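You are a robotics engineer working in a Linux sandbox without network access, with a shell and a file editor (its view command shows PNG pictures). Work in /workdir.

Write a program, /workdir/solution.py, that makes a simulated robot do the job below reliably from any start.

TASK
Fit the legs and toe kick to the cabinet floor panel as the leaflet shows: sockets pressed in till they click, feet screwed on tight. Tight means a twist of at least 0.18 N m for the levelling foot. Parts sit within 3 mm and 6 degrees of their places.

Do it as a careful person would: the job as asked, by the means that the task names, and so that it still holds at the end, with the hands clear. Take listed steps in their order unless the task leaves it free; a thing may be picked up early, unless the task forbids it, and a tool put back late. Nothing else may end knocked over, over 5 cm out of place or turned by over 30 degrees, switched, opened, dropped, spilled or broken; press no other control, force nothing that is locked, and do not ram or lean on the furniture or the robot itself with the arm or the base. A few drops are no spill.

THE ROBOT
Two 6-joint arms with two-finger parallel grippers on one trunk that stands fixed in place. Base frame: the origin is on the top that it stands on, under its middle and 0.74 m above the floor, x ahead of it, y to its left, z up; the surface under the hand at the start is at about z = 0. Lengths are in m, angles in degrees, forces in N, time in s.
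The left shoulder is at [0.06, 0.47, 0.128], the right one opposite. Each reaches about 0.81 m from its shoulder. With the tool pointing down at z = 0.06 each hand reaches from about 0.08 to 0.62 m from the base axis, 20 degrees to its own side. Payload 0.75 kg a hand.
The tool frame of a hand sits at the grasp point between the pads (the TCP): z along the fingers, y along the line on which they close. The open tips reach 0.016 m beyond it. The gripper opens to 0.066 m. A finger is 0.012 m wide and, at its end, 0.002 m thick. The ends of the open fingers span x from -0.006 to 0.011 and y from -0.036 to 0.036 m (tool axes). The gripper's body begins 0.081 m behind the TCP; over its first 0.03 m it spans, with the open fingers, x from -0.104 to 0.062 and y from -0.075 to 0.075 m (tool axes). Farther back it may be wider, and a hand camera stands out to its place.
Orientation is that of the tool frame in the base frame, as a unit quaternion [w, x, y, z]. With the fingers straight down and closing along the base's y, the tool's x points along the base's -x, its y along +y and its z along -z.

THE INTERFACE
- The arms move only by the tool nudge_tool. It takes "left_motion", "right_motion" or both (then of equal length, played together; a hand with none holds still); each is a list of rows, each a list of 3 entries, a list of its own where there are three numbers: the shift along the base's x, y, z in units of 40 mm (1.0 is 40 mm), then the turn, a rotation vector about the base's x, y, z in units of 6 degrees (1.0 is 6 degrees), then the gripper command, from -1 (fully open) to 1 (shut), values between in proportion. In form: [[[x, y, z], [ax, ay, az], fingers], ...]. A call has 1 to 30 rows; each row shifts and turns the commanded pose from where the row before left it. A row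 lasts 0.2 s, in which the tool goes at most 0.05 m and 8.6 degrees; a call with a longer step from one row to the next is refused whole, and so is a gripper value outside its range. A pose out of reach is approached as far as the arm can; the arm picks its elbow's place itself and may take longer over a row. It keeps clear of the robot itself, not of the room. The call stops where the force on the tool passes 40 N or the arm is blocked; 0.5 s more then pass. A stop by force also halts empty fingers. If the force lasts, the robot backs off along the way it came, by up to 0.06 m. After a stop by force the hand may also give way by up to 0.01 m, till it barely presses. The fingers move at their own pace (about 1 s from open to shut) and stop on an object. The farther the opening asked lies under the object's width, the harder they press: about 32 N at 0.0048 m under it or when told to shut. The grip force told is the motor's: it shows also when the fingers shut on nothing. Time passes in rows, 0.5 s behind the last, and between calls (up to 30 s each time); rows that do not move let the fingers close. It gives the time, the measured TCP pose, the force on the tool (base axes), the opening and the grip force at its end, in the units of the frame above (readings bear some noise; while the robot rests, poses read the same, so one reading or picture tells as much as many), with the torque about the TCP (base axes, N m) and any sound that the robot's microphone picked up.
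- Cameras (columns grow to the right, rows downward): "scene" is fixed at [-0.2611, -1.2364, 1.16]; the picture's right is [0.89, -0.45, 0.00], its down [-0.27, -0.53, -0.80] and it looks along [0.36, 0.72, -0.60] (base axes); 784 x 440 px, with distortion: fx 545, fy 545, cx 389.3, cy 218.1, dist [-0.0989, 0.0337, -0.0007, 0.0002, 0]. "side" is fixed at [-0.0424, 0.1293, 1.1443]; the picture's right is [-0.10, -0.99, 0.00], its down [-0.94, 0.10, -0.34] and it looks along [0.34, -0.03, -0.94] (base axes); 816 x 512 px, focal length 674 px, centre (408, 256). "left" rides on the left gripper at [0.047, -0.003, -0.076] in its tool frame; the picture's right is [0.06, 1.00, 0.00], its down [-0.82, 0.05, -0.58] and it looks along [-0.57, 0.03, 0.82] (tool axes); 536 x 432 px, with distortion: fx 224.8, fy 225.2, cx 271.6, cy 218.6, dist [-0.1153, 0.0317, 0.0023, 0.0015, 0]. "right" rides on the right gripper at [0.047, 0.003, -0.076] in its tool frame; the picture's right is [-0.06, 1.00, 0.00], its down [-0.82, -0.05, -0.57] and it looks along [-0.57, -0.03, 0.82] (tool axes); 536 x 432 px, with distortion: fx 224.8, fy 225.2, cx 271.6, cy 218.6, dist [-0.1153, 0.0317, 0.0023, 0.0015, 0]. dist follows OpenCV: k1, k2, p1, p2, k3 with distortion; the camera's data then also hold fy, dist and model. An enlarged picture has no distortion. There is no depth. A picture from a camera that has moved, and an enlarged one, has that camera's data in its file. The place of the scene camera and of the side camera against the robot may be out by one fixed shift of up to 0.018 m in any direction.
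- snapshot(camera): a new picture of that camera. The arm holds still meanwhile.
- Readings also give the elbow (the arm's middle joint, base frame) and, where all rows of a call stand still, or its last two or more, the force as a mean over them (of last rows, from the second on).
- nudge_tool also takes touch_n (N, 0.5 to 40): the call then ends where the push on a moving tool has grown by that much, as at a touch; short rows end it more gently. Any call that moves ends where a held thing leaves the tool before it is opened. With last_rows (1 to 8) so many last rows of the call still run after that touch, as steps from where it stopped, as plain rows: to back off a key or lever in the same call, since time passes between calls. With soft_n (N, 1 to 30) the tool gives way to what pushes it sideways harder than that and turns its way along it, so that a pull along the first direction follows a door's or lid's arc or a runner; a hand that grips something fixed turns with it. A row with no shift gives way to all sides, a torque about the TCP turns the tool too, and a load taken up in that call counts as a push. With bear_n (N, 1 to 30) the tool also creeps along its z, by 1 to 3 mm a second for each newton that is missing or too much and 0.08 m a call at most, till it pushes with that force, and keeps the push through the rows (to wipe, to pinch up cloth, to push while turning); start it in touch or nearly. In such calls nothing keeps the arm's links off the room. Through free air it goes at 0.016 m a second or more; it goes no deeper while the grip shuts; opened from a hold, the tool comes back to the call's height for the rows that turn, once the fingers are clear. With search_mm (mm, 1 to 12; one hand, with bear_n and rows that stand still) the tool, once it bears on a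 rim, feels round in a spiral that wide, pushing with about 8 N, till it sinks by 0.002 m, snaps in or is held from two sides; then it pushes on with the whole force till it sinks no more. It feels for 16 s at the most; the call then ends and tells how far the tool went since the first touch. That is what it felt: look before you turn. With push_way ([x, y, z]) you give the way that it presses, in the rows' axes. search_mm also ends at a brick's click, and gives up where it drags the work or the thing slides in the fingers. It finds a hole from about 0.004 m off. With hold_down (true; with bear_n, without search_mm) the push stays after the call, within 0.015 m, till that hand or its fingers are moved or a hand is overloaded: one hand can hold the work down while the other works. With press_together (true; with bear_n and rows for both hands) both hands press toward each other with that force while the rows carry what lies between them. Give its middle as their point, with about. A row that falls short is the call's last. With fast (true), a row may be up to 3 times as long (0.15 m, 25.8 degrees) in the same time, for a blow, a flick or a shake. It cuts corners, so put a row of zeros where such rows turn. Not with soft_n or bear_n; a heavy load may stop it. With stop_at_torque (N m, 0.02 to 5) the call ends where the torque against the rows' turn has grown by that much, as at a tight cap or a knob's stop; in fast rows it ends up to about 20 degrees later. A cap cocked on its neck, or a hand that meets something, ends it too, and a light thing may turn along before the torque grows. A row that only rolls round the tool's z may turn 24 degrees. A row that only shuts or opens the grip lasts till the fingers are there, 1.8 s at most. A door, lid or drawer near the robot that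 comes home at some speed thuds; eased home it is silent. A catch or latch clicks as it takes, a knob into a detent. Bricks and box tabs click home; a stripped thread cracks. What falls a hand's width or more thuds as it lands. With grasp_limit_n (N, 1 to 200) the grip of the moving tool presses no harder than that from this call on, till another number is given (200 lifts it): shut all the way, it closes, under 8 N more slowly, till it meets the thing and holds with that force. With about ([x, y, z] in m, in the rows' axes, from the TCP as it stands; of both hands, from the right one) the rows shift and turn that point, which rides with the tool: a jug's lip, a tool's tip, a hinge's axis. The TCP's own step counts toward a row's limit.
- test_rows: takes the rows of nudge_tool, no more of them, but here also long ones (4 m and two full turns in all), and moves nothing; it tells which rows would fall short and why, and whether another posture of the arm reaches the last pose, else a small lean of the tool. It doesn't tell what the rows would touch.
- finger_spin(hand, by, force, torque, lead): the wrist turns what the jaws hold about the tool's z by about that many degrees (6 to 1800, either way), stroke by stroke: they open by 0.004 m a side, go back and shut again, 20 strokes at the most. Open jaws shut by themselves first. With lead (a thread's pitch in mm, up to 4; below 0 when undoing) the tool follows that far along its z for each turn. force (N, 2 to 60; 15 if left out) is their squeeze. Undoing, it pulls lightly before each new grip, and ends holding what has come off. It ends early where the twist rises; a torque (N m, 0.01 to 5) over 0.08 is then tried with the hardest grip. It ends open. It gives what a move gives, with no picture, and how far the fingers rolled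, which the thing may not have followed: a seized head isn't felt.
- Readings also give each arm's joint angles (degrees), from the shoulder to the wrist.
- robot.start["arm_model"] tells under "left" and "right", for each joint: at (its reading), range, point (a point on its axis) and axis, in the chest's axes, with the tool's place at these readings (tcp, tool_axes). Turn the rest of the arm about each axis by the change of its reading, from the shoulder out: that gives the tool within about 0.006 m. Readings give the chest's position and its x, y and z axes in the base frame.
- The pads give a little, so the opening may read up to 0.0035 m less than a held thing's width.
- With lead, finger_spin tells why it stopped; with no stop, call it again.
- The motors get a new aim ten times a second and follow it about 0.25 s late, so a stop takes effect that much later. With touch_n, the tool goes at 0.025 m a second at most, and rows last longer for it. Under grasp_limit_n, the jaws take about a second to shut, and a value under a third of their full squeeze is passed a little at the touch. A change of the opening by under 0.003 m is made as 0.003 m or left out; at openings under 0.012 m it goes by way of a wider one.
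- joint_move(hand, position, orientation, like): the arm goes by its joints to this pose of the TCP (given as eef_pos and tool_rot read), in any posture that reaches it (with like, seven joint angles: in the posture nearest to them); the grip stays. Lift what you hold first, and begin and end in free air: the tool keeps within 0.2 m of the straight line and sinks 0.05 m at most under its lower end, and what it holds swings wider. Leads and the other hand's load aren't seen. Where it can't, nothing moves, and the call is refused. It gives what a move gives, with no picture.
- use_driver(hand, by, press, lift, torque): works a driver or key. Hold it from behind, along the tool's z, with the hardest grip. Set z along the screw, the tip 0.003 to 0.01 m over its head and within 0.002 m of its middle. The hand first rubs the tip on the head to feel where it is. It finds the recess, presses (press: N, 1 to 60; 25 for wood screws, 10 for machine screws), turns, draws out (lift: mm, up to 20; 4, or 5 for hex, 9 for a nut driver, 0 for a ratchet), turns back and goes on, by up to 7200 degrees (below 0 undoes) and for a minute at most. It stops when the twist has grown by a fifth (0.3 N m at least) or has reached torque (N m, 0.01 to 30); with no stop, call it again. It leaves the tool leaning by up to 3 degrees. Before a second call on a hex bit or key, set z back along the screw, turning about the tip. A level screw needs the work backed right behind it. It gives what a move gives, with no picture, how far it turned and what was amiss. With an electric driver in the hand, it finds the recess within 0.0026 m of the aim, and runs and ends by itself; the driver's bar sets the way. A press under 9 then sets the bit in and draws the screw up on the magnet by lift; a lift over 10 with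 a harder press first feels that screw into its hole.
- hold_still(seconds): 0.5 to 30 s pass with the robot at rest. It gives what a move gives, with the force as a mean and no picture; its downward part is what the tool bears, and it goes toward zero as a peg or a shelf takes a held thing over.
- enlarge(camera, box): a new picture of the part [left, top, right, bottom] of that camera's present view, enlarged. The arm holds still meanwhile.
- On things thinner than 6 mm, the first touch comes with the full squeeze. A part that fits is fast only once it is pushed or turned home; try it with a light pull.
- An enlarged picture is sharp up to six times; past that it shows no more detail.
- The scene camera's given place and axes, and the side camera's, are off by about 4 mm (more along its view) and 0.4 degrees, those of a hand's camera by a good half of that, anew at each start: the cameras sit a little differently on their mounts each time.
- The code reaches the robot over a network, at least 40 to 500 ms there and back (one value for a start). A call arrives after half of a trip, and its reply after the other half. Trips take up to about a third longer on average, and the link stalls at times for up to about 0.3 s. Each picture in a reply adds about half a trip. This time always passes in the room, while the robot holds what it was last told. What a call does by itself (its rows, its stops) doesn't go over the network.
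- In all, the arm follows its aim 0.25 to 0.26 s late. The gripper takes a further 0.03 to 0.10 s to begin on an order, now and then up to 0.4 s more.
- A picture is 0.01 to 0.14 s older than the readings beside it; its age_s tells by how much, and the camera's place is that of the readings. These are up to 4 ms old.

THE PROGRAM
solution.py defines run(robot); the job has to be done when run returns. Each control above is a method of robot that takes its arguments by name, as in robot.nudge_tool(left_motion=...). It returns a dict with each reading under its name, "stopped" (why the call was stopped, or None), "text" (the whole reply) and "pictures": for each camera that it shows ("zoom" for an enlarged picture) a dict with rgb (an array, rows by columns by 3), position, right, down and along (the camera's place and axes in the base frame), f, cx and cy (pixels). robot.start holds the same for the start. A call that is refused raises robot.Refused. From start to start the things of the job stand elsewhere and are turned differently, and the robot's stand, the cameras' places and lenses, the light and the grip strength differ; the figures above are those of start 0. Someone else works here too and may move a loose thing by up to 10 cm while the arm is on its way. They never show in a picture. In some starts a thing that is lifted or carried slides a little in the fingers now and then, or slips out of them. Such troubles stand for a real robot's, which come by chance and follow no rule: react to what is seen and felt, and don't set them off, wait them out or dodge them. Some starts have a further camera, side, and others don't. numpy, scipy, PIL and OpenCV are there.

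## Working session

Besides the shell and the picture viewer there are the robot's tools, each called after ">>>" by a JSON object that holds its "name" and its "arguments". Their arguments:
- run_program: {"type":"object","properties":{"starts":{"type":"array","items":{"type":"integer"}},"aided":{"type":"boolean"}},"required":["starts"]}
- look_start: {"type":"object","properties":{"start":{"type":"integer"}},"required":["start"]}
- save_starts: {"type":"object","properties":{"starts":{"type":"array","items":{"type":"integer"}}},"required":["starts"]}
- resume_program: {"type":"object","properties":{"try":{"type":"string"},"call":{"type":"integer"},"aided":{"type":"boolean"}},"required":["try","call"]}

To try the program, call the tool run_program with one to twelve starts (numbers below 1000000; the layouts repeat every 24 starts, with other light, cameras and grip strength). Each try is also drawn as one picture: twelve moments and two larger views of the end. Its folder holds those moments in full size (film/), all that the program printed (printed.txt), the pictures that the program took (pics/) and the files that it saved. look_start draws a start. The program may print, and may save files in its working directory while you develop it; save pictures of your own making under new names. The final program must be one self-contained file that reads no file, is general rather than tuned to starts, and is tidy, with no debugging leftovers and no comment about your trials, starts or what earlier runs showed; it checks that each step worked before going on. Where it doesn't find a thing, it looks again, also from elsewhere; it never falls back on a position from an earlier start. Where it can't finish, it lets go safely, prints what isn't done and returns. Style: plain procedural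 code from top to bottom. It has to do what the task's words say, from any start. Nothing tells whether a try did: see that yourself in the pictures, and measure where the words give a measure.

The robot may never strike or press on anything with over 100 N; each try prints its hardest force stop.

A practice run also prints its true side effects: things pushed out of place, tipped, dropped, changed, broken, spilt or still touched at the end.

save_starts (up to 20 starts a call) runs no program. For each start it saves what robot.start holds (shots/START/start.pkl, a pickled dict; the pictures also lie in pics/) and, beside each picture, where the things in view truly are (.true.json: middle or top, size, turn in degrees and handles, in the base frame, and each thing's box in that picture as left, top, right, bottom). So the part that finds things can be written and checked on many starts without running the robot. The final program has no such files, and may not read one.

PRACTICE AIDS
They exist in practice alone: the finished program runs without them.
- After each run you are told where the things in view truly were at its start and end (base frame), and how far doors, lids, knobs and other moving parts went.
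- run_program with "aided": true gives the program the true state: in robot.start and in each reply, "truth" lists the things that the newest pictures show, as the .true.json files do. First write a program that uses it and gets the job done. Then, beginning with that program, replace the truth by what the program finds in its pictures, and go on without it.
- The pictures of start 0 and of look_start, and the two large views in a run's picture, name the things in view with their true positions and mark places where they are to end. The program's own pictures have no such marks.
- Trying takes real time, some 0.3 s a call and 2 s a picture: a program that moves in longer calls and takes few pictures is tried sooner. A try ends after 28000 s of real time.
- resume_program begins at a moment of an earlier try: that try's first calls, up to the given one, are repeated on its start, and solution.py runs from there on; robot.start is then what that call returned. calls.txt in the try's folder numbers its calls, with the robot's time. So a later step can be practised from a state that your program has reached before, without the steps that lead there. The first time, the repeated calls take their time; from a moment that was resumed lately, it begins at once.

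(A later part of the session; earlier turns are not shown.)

```bash
cd /workdir && cat sheet.py pic.py vw.py mont.py; ls runs/049_start6011/pics | head -50; ls runs/049_start6011
```

```text
import sys,glob,cv2,numpy as np
d='runs/'+sys.argv[1]; a,b=float(sys.argv[2]),float(sys.argv[3]); step=int(sys.argv[4]) if len(sys.argv)>4 else 1
c=[l.split() for l in open(d+'/calls.txt') if 'enlarge' in l]; f=sorted(glob.glob(d+'/pics/*_zoom.png'),key=lambda f:int(f.split('/')[-1].split('_')[0]))
ims=[]
for x,p in list(zip(c,f))[::step]:
    if a<=float(x[1])<=b:
        im=cv2.resize(cv2.imread(p),(160,128),interpolation=cv2.INTER_AREA); cv2.putText(im,f'{x[0]} {x[1][:-2]}',(2,12),0,.4,(0,255,255),1); ims.append(im)
while len(ims)%10: ims.append(ims[0]*0)
cv2.imwrite('v/a.png',np.vstack([np.hstack(ims[i:i+10]) for i in range(0,len(ims),10)])); print(len(ims))
"""pic(run, call) -> file of the picture taken by that call"""
import glob
def pic(run,call):
    d=f'/workdir/runs/{run}'; n=[int(l.split()[0]) for l in open(d+'/calls.txt') if 'enlarge' in l]
    fs=sorted(glob.glob(d+'/pics/*_zoom.png'),key=lambda f:int(f.split('/')[-1].split('_')[0]))
    return fs[n.index(call)-len(n)]
if __name__=='__main__':
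    import sys; print(*[pic(sys.argv[1],int(c)) for c in sys.argv[2:]])
import json,glob,re,pickle,cv2,numpy as np
import solution as S
from solution import *
from pic import pic
S.log=lambda *a: None
S.save=lambda *a: None
def ck(run,call,after=False):
    ns=sorted(int(re.search(r'ck(\d+)',f)[1]) for f in glob.glob(f'/workdir/runs/{run}/ck*.pkl'))
    n=min(x for x in ns if x>=call) if after else max(x for x in ns if x<=call)
    return pickle.load(open(f'/workdir/runs/{run}/ck{n}.pkl','rb'))
def view(run,call,world,gap,name=None):
    f=pic(run,call); p=json.load(open(f[:-3]+'json')); rgb=cv2.imread(f)[:,:,::-1].copy()
    T=camera_pose(p)
    if name is None:
        name=min(world['arms'],key=lambda a:norm(T[:3,3]-a['shoulder']))['name']
    arm=[a for a in world['arms'] if a['name']==name][0]
    arm['readings']=inverse(arm|{'shoulder':arm['given_shoulder']},T@inv(arm['given_mount'])); arm['gap']=gap*MM
    return aligned({'rgb':rgb,'f':p['f'],'centre':np.array([p['cx'],p['cy']]),'arm':arm,'readings':arm['readings'],'fingers':fingers(gap*MM)})
def events(run,pat):
    out=[];arm=None
    for l in open(f'/workdir/runs/{run}/log.txt'):
        m=re.search(r'\] (plan \w+ \S+ \S+|strokes) (left|right)',l)
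        if m: arm=m[2]
        if re.search(pat,l): out.append((int(l[1:].split()[0]),arm,l))
    return out
import sys, cv2, numpy as np
def mont(files, out, cols=3, w=None, label=True):
    ims=[cv2.imread(f) if isinstance(f,str) else f for f in files]
    W=w or max(i.shape[1] for i in ims)
    ims2=[]
    for f,i in zip(files,ims):
        if w or i.shape[1]!=W: i=cv2.resize(i,(W,int(i.shape[0]*W/i.shape[1])),interpolation=cv2.INTER_AREA)
        i=i.copy()
        if label and isinstance(f,str): cv2.putText(i,f.split('/')[-1][:-4],(4,14),0,0.5,(0,255,255),1)
        ims2.append(i)
    H=max(i.shape[0] for i in ims2)
    rows=(len(ims2)+cols-1)//cols
    o=np.zeros((rows*H,cols*W,3),np.uint8)
    for k,i in enumerate(ims2):
        o[k//cols*H:k//cols*H+i.shape[0],k%cols*W:k%cols*W+W]=i
    cv2.imwrite(out,o)
if __name__=='__main__':
    a=sys.argv[1:]
    mont(a[2:], 'v/a.png', int(a[0]), int(a[1]) or None)
000_left.json
000_left.png
000_right.json
000_right.png
000_scene.json
000_scene.png
000_side.json
000_side.png
004_zoom.json
004_zoom.png
007_zoom.json
007_zoom.png
009_zoom.json
009_zoom.png
012_zoom.json
012_zoom.png
014_zoom.json
014_zoom.png
017_zoom.json
017_zoom.png
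021_zoom.json
021_zoom.png
024_zoom.json
024_zoom.png
026_zoom.json
026_zoom.png
029_zoom.json
029_zoom.png
031_zoom.json
031_zoom.png
034_zoom.json
034_zoom.png
037_zoom.json
037_zoom.png
039_zoom.json
039_zoom.png
042_zoom.json
042_zoom.png
046_zoom.json
046_zoom.png
049_zoom.json
049_zoom.png
052_zoom.json
052_zoom.png
054_zoom.json
054_zoom.png
057_zoom.json
057_zoom.png
060_zoom.json
060_zoom.png
calls.txt
film
film.png
pics
printed.txt
solution.py
```

```bash
cd /workdir && python mont.py 3 520 $(python pic.py 049_start6011 346 348 356 358 361 363) && ls runs/049_start6011/film
```

```text
00_0s.png
01_83s.png
02_190s.png
03_376s.png
04_729s.png
05_1009s.png
06_1544s.png
07_2118s.png
08_2744s.png
09_3211s.png
10_3759s.png
11_4261s.png
```

View /workdir/v/a.png

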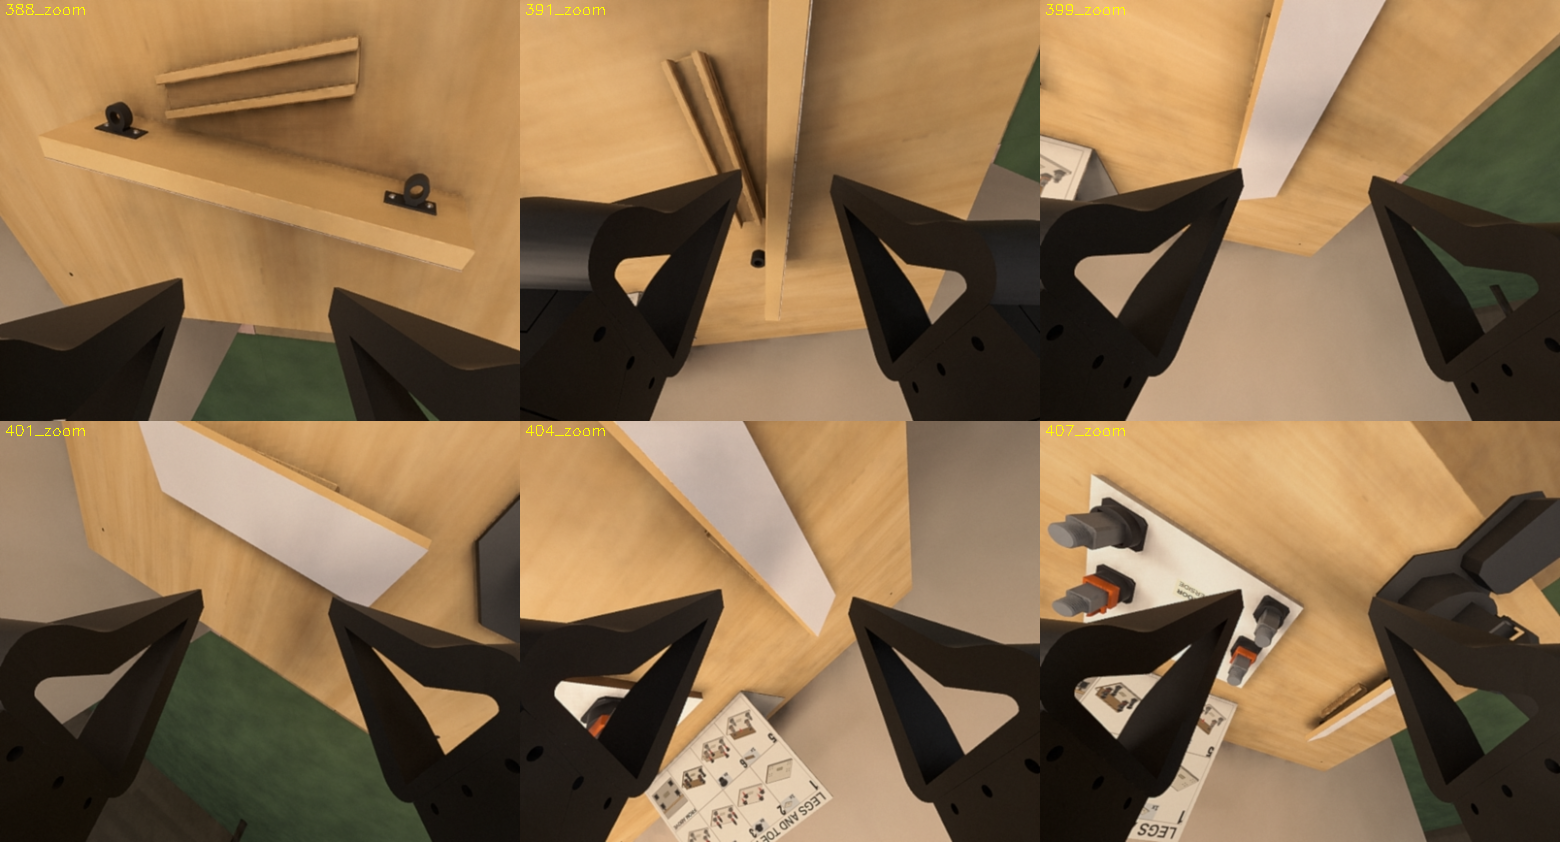

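```bash
cd /workdir && cat > solution.py <<'E'
def run(robot):
    print(robot.start["text"])
    print(robot.start.get("stopped"))
E
cat dev/h.py | head -120; cat dev/m.py; cat build.py
```

```text
import pickle,os,time,sys
np.set_printoptions(suppress=True,linewidth=200,precision=2)
U6=np.array([MM]*3+[DEG]*3)
class Spy:
    def __init__(s,robot,n=0): s.r=robot; s.start=robot.start; s.n=n; s.t=robot.start.get('time',0); s.Refused=robot.Refused; s.truth=robot.start.get('truth'); s.last=robot.start
    def __getattr__(s,k):
        f=getattr(s.r,k)
        def g(**kw):
            r=f(**kw); s.n+=1; s.t=r.get('time',s.t)
            if 'time' in r: s.last=r
            if r.get('truth'): s.truth=r['truth']
            o={a:b for a,b in kw.items() if not a.endswith('_motion') and a not in('box','camera','push_way')}
            extra=[l for l in r['text'].split('\n') if not l.startswith(('left_','right_','time','chest')) and 'joints allow' not in l] if k!='enlarge' else []
            if r.get('stopped') or any('heard' in l.lower() for l in extra): log('  call',k,o,'|',' '.join(extra)[:700])
            return r
        return g
SPY=None
def log(*a):
    with open('log.txt','a') as f: print(f'[{SPY.n} {SPY.t:.0f}]',*a,file=f)
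def slim(v): return {k:x for k,x in v.items() if k not in('slopes','looks','arm')}|{'name':v['arm']['name']}
MOVES=[]
def checkpoint(world,tag=''):
    pickle.dump(MOVES,open('moves.pkl','wb'))
    pickle.dump(world,open(f'ck{SPY.n}.pkl','wb')); log('checkpoint',tag)
def begin(robot):
    global SPY
    if 'arm_model' in robot.start and robot.start['time']==0: SPY=Spy(robot); return SPY,None
    run,n=open('/workdir/resume.txt').read().split()[:2]; SPY=Spy(robot,int(n))
    w=pickle.load(open(f'/workdir/runs/{run}/ck{n}.pkl','rb')); w.setdefault('snags',[])
    for a in w['arms']: a.setdefault('clicked',False)
    return SPY,w
def overlay(v,items,sc=1,gamma=.7):
    im=(255*(v['rgb'][:,:,::-1]/255.)**gamma).astype(np.uint8); im=cv2.resize(im,None,fx=sc,fy=sc,interpolation=cv2.INTER_CUBIC)
    for it in items:
        m,T=it[:2]; col=it[2] if len(it)>2 else (0,255,0)
        for u in project(v,apply(T,visible_edges(v,m,T,it[3] if len(it)>3 else ())[:,:3]))[0]: cv2.circle(im,tuple(np.round(((u+.5)*sc-.5)*8).astype(int)),6,col,-1,cv2.LINE_AA,3)
    return im
def tpose(t):
    T=pose([*t['centre'][:2],t['foot_top_z'][0]],t['yaw']*DEG)
    if t['name'].endswith('clip'): T=T@pose([0,-.0125,0])
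    if t['name'].endswith('board'): T=T@pose([0,.01,0])
    return t['name'].split()[-1],T
def rel(a,b): return difference(a,b)/U6
def truth_near(T,kind):
    c=[tpose(t)[1:]+(t,) for t in SPY.truth or () if t['name'].endswith(kind)]
    if not c: return None
    F,t=min(c,key=lambda x:spacing(x[0],T)); return t['centre'],t['yaw'],t['tilt'],t['foot_top_z']
def save(v,items,tag): cv2.imwrite(f'o{SPY.n:03d}_{tag}.png',overlay(v,items,1,.6))
def surveyed(world,views):
    for th in world['things'][3:]:
        if SPY.start.get('truth'):
            k,T=min([tpose(t) for t in SPY.start['truth']],key=lambda x:spacing(x[1],th['pose'])); log(th['kind'],k,th['pose'][:3,3],difference(th['pose'],T)[:3]/MM)
        else: log(th['kind'],th['pose'][:3,3],round(yaw_of(th['pose'])/DEG))
    if os.path.exists('/workdir/keepviews'): pickle.dump((SPY.start,world,[slim(v) for v in views]),open('z.pkl','wb'))
def save_views(world,views): pickle.dump((world,[slim(v) for v in views]),open(f'views{SPY.n}.pkl','wb'))
_forget=forget
LOST=[0]
def forget(world,thing):
    LOST[0]+=1; _forget(world,thing)
    if LOST[0]>12: raise SystemError('too many losses')
_aside=put_aside
def put_aside(*a):
    LOST[0]+=1; _aside(*a)
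    if LOST[0]>12: raise SystemError('too many losses')
_run=run
def run(robot):
    robot,world=begin(robot)
    if world is None: return _run(robot)
    kinds=list(PARTS)

    finish(robot,world)
    clear_away(robot,world)
    log('END',[count_done(world,k) for k in PARTS])
import glob,sys,re
s=''.join(open(f).read() for f in sorted(glob.glob('/workdir/src/*.py')))
if sys.argv[1:]==['final']:
    s=''.join(l for l in s.splitlines(True) if not l.rstrip().endswith('#dbg'))
else:
    for f in sys.argv[1:]: s+='\n\n'+open(f).read()
compile(s,'solution.py','exec')
open('/workdir/solution.py','w').write(s)
```

>>> {"name": "resume_program", "arguments": {"try": "049_start6011", "call": 353}}

```text
start 6011: the program ran to its end; ended at 551 s after 0 calls; force stops 0; side effects: none; picture: runs/050_start6011/film.png
truly, at the start (base frame, m): cabinet floor panel middle [0.34, 0.1, 0.009], turned -90.0 degrees; square leg middle [0.102, 0.084, 0.044], turned 102.0 degrees; square leg middle [0.042, -0.14, 0.044], turned 141.0 degrees; square leg middle [0.517, 0.033, 0.044], turned -40.0 degrees; square leg middle [0.159, 0.162, 0.044], turned 153.0 degrees; toe kick clip middle [0.524, 0.363, 0.015], turned 2.0 degrees; toe kick clip middle [0.472, 0.439, 0.015], turned -80.0 degrees; toe kick board middle [0.372, 0.577, 0.046], turned -16.0 degrees; leg socket middle [0.243, 0.383, 0.018], turned -151.0 degrees; levelling foot middle [0.222, -0.273, 0.018], turned -143.0 degrees; leg socket middle [0.454, 0.358, 0.018], turned 92.0 degrees; levelling foot middle [0.307, -0.235, 0.018], turned -97.0 degrees; leg socket middle [0.345, 0.326, 0.018], turned -115.0 degrees; levelling foot middle [0.347, -0.335, 0.018], turned -132.0 degrees;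 leg socket middle [0.343, 0.447, 0.018], turned -128.0 degrees; levelling foot middle [0.466, -0.191, 0.018], turned -113.0 degrees
truly, at the end (base frame, m): cabinet floor panel middle [0.34, 0.1, 0.009], turned -90.0 degrees; square leg middle [0.242, -0.025, 0.068], turned 90.0 degrees; square leg middle [0.353, -0.025, 0.068], turned -180.0 degrees; square leg middle [0.351, 0.225, 0.068], turned 0.0 degrees; square leg middle [0.242, 0.225, 0.068], turned 180.0 degrees; toe kick clip middle [0.366, -0.024, 0.059], turned -90.0 degrees; toe kick clip middle [0.364, 0.226, 0.059], turned -89.0 degrees; toe kick board middle [0.372, 0.558, 0.02], turned -2.0 degrees; leg socket middle [0.352, 0.225, 0.027], turned -180.0 degrees; levelling foot middle [0.222, -0.273, 0.018], turned -143.0 degrees; leg socket middle [0.352, -0.025, 0.027], turned 90.0 degrees; levelling foot middle [0.307, -0.235, 0.018], turned -97.0 degrees; leg socket middle [0.242, -0.025, 0.027], turned -180.0 degrees; levelling foot middle [0.347, -0.335, 0.018], turned -132.0 degrees; leg socket middle [0.242, 0.225, 0.027], turned -180.0 degrees; levelling foot middle [0.466, -0.191, 0.018], turned -113.0 degrees
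time: 551.4
left_eef_pos: [0.3709, 0.5904, 0.1794]
left_tool_rot: [0.01, 0.158, 0.987, 0.021]
left_ft_force: [-1.3, -0.4, 0.3]
left_ft_torque: [-0.06, -0.1, -0.02]
left_finger_gap: 0.0
left_finger_force: 25.6
left_joint angles: [-20.3, -5.4, 0.0, 105.7, -1.6, 77.7, -38.2]
left_elbow: [0.0891, 0.4811, 0.4319]
right_eef_pos: [0.36, -0.4694, 0.2858]
right_tool_rot: [0.001, 0.029, 1.0, 0.011]
right_ft_force: [2.5, 0.2, 2.4]
right_ft_torque: [0.01, 0.11, -0.02]
right_finger_gap: 0.0603
right_finger_force: 0.0
right_joint angles: [-0.7, -10.5, 0.0, 90.6, 1.3, 99.8, 2.8]
right_elbow: [0.0639, -0.47, 0.4341]
left joints allow a turn about the tool's z of: [130.0, -210.0]
chest position: [0.0, 0.0001, 0.1281]
chest axes: [[1.0, 0.0, 0.0], [0.0, 1.0, 0.0], [0.0, 0.0, 1.0]]
stopped in row 5 (left hand): the held thing left the tool; the commanded pose is now the measured one
stopped in row 5 (left hand): the held thing left the tool; the commanded pose is now the measured one
```

```bash
cd /workdir && cp final_048.py solution.py && ls runs | tail -3
```

```text
049_start8006
049_start9016
050_start6011
```

```bash
cd /workdir && cat > /tmp/probe.py <<'E'
DEEPER = 0.0
def run(robot):
    def show(tag, r):
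        print(tag, r["time"], r["left_eef_pos"], r["left_finger_gap"], r["left_finger_force"], r["left_ft_force"], r["stopped"])
    o = 1 - 2 * 46 / 66
    show("start", robot.start)
    if DEEPER:
        show("down", robot.nudge_tool(left_motion=[[[0, 0, -DEEPER / 80], [0, 0, 0], o]] * 2 + [[[0, 0, 0], [0, 0, 0], o]]))
    show("shut", robot.nudge_tool(left_motion=[[[0, 0, 0], [0, 0, 0], 1]]))
    show("lift", robot.nudge_tool(left_motion=[[[0, 0, 0.6], [0, 0, 0], 1]] * 8 + [[[0, 0, 0], [0, 0, 0], 1]] * 2))
E
cp /tmp/probe.py solution.py
```

```text
(no output)
```

>>> {"name": "resume_program", "arguments": {"try": "049_start6011", "call": 351}}

```text
start 6011: the program ran to its end; ended at 551 s after 2 calls; force stops 0; side effects: none; picture: runs/051_start6011/film.png
truly, at the start (base frame, m): cabinet floor panel middle [0.34, 0.1, 0.009], turned -90.0 degrees; square leg middle [0.102, 0.084, 0.044], turned 102.0 degrees; square leg middle [0.042, -0.14, 0.044], turned 141.0 degrees; square leg middle [0.517, 0.033, 0.044], turned -40.0 degrees; square leg middle [0.159, 0.162, 0.044], turned 153.0 degrees; toe kick clip middle [0.524, 0.363, 0.015], turned 2.0 degrees; toe kick clip middle [0.472, 0.439, 0.015], turned -80.0 degrees; toe kick board middle [0.372, 0.577, 0.046], turned -16.0 degrees; leg socket middle [0.243, 0.383, 0.018], turned -151.0 degrees; levelling foot middle [0.222, -0.273, 0.018], turned -143.0 degrees; leg socket middle [0.454, 0.358, 0.018], turned 92.0 degrees; levelling foot middle [0.307, -0.235, 0.018], turned -97.0 degrees; leg socket middle [0.345, 0.326, 0.018], turned -115.0 degrees; levelling foot middle [0.347, -0.335, 0.018], turned -132.0 degrees; leg socket middle [0.343, 0.447, 0.018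], turned -128.0 degrees; levelling foot middle [0.466, -0.191, 0.018], turned -113.0 degrees
truly, at the end (base frame, m): cabinet floor panel middle [0.34, 0.1, 0.009], turned -90.0 degrees; square leg middle [0.242, -0.025, 0.068], turned 90.0 degrees; square leg middle [0.353, -0.025, 0.068], turned -180.0 degrees; square leg middle [0.351, 0.225, 0.068], turned 0.0 degrees; square leg middle [0.242, 0.225, 0.068], turned 180.0 degrees; toe kick clip middle [0.366, -0.024, 0.059], turned -90.0 degrees; toe kick clip middle [0.364, 0.226, 0.059], turned -89.0 degrees; toe kick board middle [0.365, 0.575, 0.046], turned -16.0 degrees; leg socket middle [0.352, 0.225, 0.027], turned -180.0 degrees; levelling foot middle [0.222, -0.273, 0.018], turned -143.0 degrees; leg socket middle [0.352, -0.025, 0.027], turned 90.0 degrees; levelling foot middle [0.307, -0.235, 0.018], turned -97.0 degrees; leg socket middle [0.242, -0.025, 0.027], turned -180.0 degrees; levelling foot middle [0.347, -0.335, 0.018], turned -132.0 degrees; leg socket middle [0.242, 0.225, 0.027], turned -180.0 degrees; levelling foot middle [0.466, -0.191, 0.018], turned -113.0 degrees
start 548.0 [0.3736, 0.5903, 0.0781] 0.0465 0.1 [0.7, 1.0, 2.9] None
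shut 549.4 [0.3735, 0.5902, 0.078] 0.0156 32.6 [0.8, 1.8, 2.1] None
lift 551.4 [0.3715, 0.5902, 0.1818] 0.0 25.7 [-0.7, 0.1, 0.1] stopped in row 5 (left hand): the held thing left the tool; the commanded pose is now the measured one
```

```bash
cd /workdir && sed 's/DEEPER = 0.0/DEEPER = 22.0/' /tmp/probe.py > solution.py
```

```text
(no output)
```

>>> {"name": "resume_program", "arguments": {"try": "049_start6011", "call": 351}}

```text
start 6011: the program ran to its end; ended at 553 s after 3 calls; force stops 0; side effects: pl kick is still touched; picture: runs/052_start6011/film.png
truly, at the start (base frame, m): cabinet floor panel middle [0.34, 0.1, 0.009], turned -90.0 degrees; square leg middle [0.102, 0.084, 0.044], turned 102.0 degrees; square leg middle [0.042, -0.14, 0.044], turned 141.0 degrees; square leg middle [0.517, 0.033, 0.044], turned -40.0 degrees; square leg middle [0.159, 0.162, 0.044], turned 153.0 degrees; toe kick clip middle [0.524, 0.363, 0.015], turned 2.0 degrees; toe kick clip middle [0.472, 0.439, 0.015], turned -80.0 degrees; toe kick board middle [0.372, 0.577, 0.046], turned -16.0 degrees; leg socket middle [0.243, 0.383, 0.018], turned -151.0 degrees; levelling foot middle [0.222, -0.273, 0.018], turned -143.0 degrees; leg socket middle [0.454, 0.358, 0.018], turned 92.0 degrees; levelling foot middle [0.307, -0.235, 0.018], turned -97.0 degrees; leg socket middle [0.345, 0.326, 0.018], turned -115.0 degrees; levelling foot middle [0.347, -0.335, 0.018], turned -132.0 degrees; leg socket middle [0.343, 0.447, 0.018], turned -128.0 degrees; levelling foot middle [0.466, -0.191, 0.018], turned -113.0 degrees
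truly, at the end (base frame, m): cabinet floor panel middle [0.34, 0.1, 0.009], turned -90.0 degrees; square leg middle [0.242, -0.025, 0.068], turned 90.0 degrees; square leg middle [0.353, -0.025, 0.068], turned -180.0 degrees; square leg middle [0.351, 0.225, 0.068], turned 0.0 degrees; square leg middle [0.242, 0.225, 0.068], turned 180.0 degrees; toe kick clip middle [0.366, -0.024, 0.059], turned -90.0 degrees; toe kick clip middle [0.364, 0.226, 0.059], turned -89.0 degrees; toe kick board middle [0.374, 0.576, 0.219], turned -16.0 degrees; leg socket middle [0.352, 0.225, 0.027], turned -180.0 degrees; levelling foot middle [0.222, -0.273, 0.018], turned -143.0 degrees; leg socket middle [0.352, -0.025, 0.027], turned 90.0 degrees; levelling foot middle [0.307, -0.235, 0.018], turned -97.0 degrees; leg socket middle [0.242, -0.025, 0.027], turned -180.0 degrees; levelling foot middle [0.347, -0.335, 0.018], turned -132.0 degrees; leg socket middle [0.242, 0.225, 0.027], turned -180.0 degrees; levelling foot middle [0.466, -0.191, 0.018], turned -113.0 degrees
start 548.0 [0.3736, 0.5903, 0.0781] 0.0465 0.1 [0.7, 1.0, 2.9] None
down 549.2 [0.3728, 0.59, 0.0567] 0.0465 0.0 [0.0, -0.1, 4.2] None
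shut 550.5 [0.3728, 0.5901, 0.0562] 0.0156 33.4 [-0.7, 0.2, 4.2] None
lift 553.1 [0.3748, 0.5898, 0.2336] 0.0156 33.1 [0.7, 0.0, -8.6] None
```

```bash
cd /workdir && cp final_048.py solution.py
```

```text
(no output)
```

```bash
cd /workdir && sed 's/DEEPER = 0.0/DEEPER = 0.01/' /tmp/probe.py > solution.py
```

```text
(no output)
```

>>> {"name": "resume_program", "arguments": {"try": "049_start6011", "call": 351}}

```text
start 6011: the program ran to its end; ended at 553 s after 3 calls; force stops 0; side effects: pl kick is still touched; picture: runs/053_start6011/film.png
truly, at the start (base frame, m): cabinet floor panel middle [0.34, 0.1, 0.009], turned -90.0 degrees; square leg middle [0.102, 0.084, 0.044], turned 102.0 degrees; square leg middle [0.042, -0.14, 0.044], turned 141.0 degrees; square leg middle [0.517, 0.033, 0.044], turned -40.0 degrees; square leg middle [0.159, 0.162, 0.044], turned 153.0 degrees; toe kick clip middle [0.524, 0.363, 0.015], turned 2.0 degrees; toe kick clip middle [0.472, 0.439, 0.015], turned -80.0 degrees; toe kick board middle [0.372, 0.577, 0.046], turned -16.0 degrees; leg socket middle [0.243, 0.383, 0.018], turned -151.0 degrees; levelling foot middle [0.222, -0.273, 0.018], turned -143.0 degrees; leg socket middle [0.454, 0.358, 0.018], turned 92.0 degrees; levelling foot middle [0.307, -0.235, 0.018], turned -97.0 degrees; leg socket middle [0.345, 0.326, 0.018], turned -115.0 degrees; levelling foot middle [0.347, -0.335, 0.018], turned -132.0 degrees; leg socket middle [0.343, 0.447, 0.018], turned -128.0 degrees; levelling foot middle [0.466, -0.191, 0.018], turned -113.0 degrees
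truly, at the end (base frame, m): cabinet floor panel middle [0.34, 0.1, 0.009], turned -90.0 degrees; square leg middle [0.242, -0.025, 0.068], turned 90.0 degrees; square leg middle [0.353, -0.025, 0.068], turned -180.0 degrees; square leg middle [0.351, 0.225, 0.068], turned 0.0 degrees; square leg middle [0.242, 0.225, 0.068], turned 180.0 degrees; toe kick clip middle [0.366, -0.024, 0.059], turned -90.0 degrees; toe kick clip middle [0.364, 0.226, 0.059], turned -89.0 degrees; toe kick board middle [0.374, 0.576, 0.226], turned -16.0 degrees; leg socket middle [0.352, 0.225, 0.027], turned -180.0 degrees; levelling foot middle [0.222, -0.273, 0.018], turned -143.0 degrees; leg socket middle [0.352, -0.025, 0.027], turned 90.0 degrees; levelling foot middle [0.307, -0.235, 0.018], turned -97.0 degrees; leg socket middle [0.242, -0.025, 0.027], turned -180.0 degrees; levelling foot middle [0.347, -0.335, 0.018], turned -132.0 degrees; leg socket middle [0.242, 0.225, 0.027], turned -180.0 degrees; levelling foot middle [0.466, -0.191, 0.018], turned -113.0 degrees
start 548.0 [0.3736, 0.5903, 0.0781] 0.0465 0.1 [0.7, 1.0, 2.9] None
down 549.2 [0.3734, 0.5902, 0.078] 0.0465 0.1 [0.3, 1.4, 1.2] None
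shut 550.5 [0.3733, 0.5901, 0.0779] 0.0156 32.9 [1.6, 2.1, 3.6] None
lift 553.1 [0.3748, 0.5897, 0.2579] 0.0156 33.0 [-2.5, -0.7, -8.1] None
```

```bash
cd /workdir && cp final_048.py solution.py && grep -l "left the tool" runs/*/log.txt | while read f; do echo $f; grep -B3 "left the tool" $f | cut -c1-170 | head -12; done
```

```text
runs/030_start30/log.txt
[425 804]   seen board 1.2 [-1.45  0.4   1.4   0.01  0.04  0.05]
[426 806]     settle [-0.41  0.33  0.22] [ 0.12  0.04 -0.15] [-0.27  0.55  0.38 -0.05 -0.07 -0.2 ]
[427 807]   gap 15.6 [-0.68 -0.08 -1.84 -0.05  0.42  0.3 ]
[428 809]   call nudge_tool {} | stopped in row 5 (left hand): the held thing left the tool; the commanded pose is now the measured one
runs/031_start55/log.txt
[482 812]   seen board 1.2 [ 0.29 -0.8   0.44  0.04  0.01 -0.32] 1.2 
[483 814]     settle [-0.72 -0.87  0.58] [-0.04  0.15  0.13] [ 0.3   0.55  0.38  0.05 -0.07 -0.02]
[484 815]   gap 15.6 [ 0.17  0.64 -0.85  0.08 -0.13 -0.2 ]
[485 817]   call nudge_tool {} | stopped in row 6 (left hand): the held thing left the tool; the commanded pose is now the measured one
runs/031_start56/log.txt
[409 650]   seen board 1.18 [-0.72 -0.52  0.21 -0.    0.03 -0.28] 1.18 
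[411 653]     settle [-0.11 -0.8  -0.88] [-0.09 -0.04 -0.15] [ 0.3   0.55  0.38  0.09 -0.07 -0.2 ]
[412 655]   gap 15.5 [-0.2   0.12 -0.67  0.1   0.02  0.06]
[413 657]   call nudge_tool {} | stops so far: 2, the hardest at 41 N stopped in row 5 (left hand): the held thing left the tool; the commanded pose is now the measured o
runs/045_start150/log.txt
[743 1278]     settle [-1.59 -0.13  0.26] [-0.05  0.13 -0.18] [ 0.3   0.43  0.38  0.06 -0.07 -0.2 ]
[744 1279]     settle [-0.04 -0.99  1.56] [-0.27 -0.2  -0.19] [ 0.27  0.41  0.16  0.09  0.07 -0.2 ]
[745 1280]   gap 15.6 [-1.    1.35 -2.84  0.51  0.54  0.22]
[746 1282]   call nudge_tool {} | stopped in row 5 (left hand): the held thing left the tool; the commanded pose is now the measured one
runs/046_start176/log.txt
[370 598]   seen board 0.77 [-1.13  0.    0.89 -0.    0.04 -0.24] 0.77 
[371 600]     settle [ 0.05 -0.19 -0.28] [ 0.06  0.11 -0.24] [-0.2   0.55  0.38 -0.   -0.07 -0.2 ]
[372 602]   gap 15.7 [-0.23  0.37 -0.44 -0.02 -0.23  0.26]
[373 604]   call nudge_tool {} | stopped in row 7 (left hand): the held thing left the tool; the commanded pose is now the measured one
```

```bash
cd /workdir && cmp solution.py final_048.py && echo "final in place" && python -c "print([s%24 for s in (13008,14019,15004,16016,17001,18010,19020,20007,21017,22002,23014,24023)])"
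```

```text
final in place
[0, 3, 4, 8, 9, 10, 12, 15, 17, 18, 22, 23]
```

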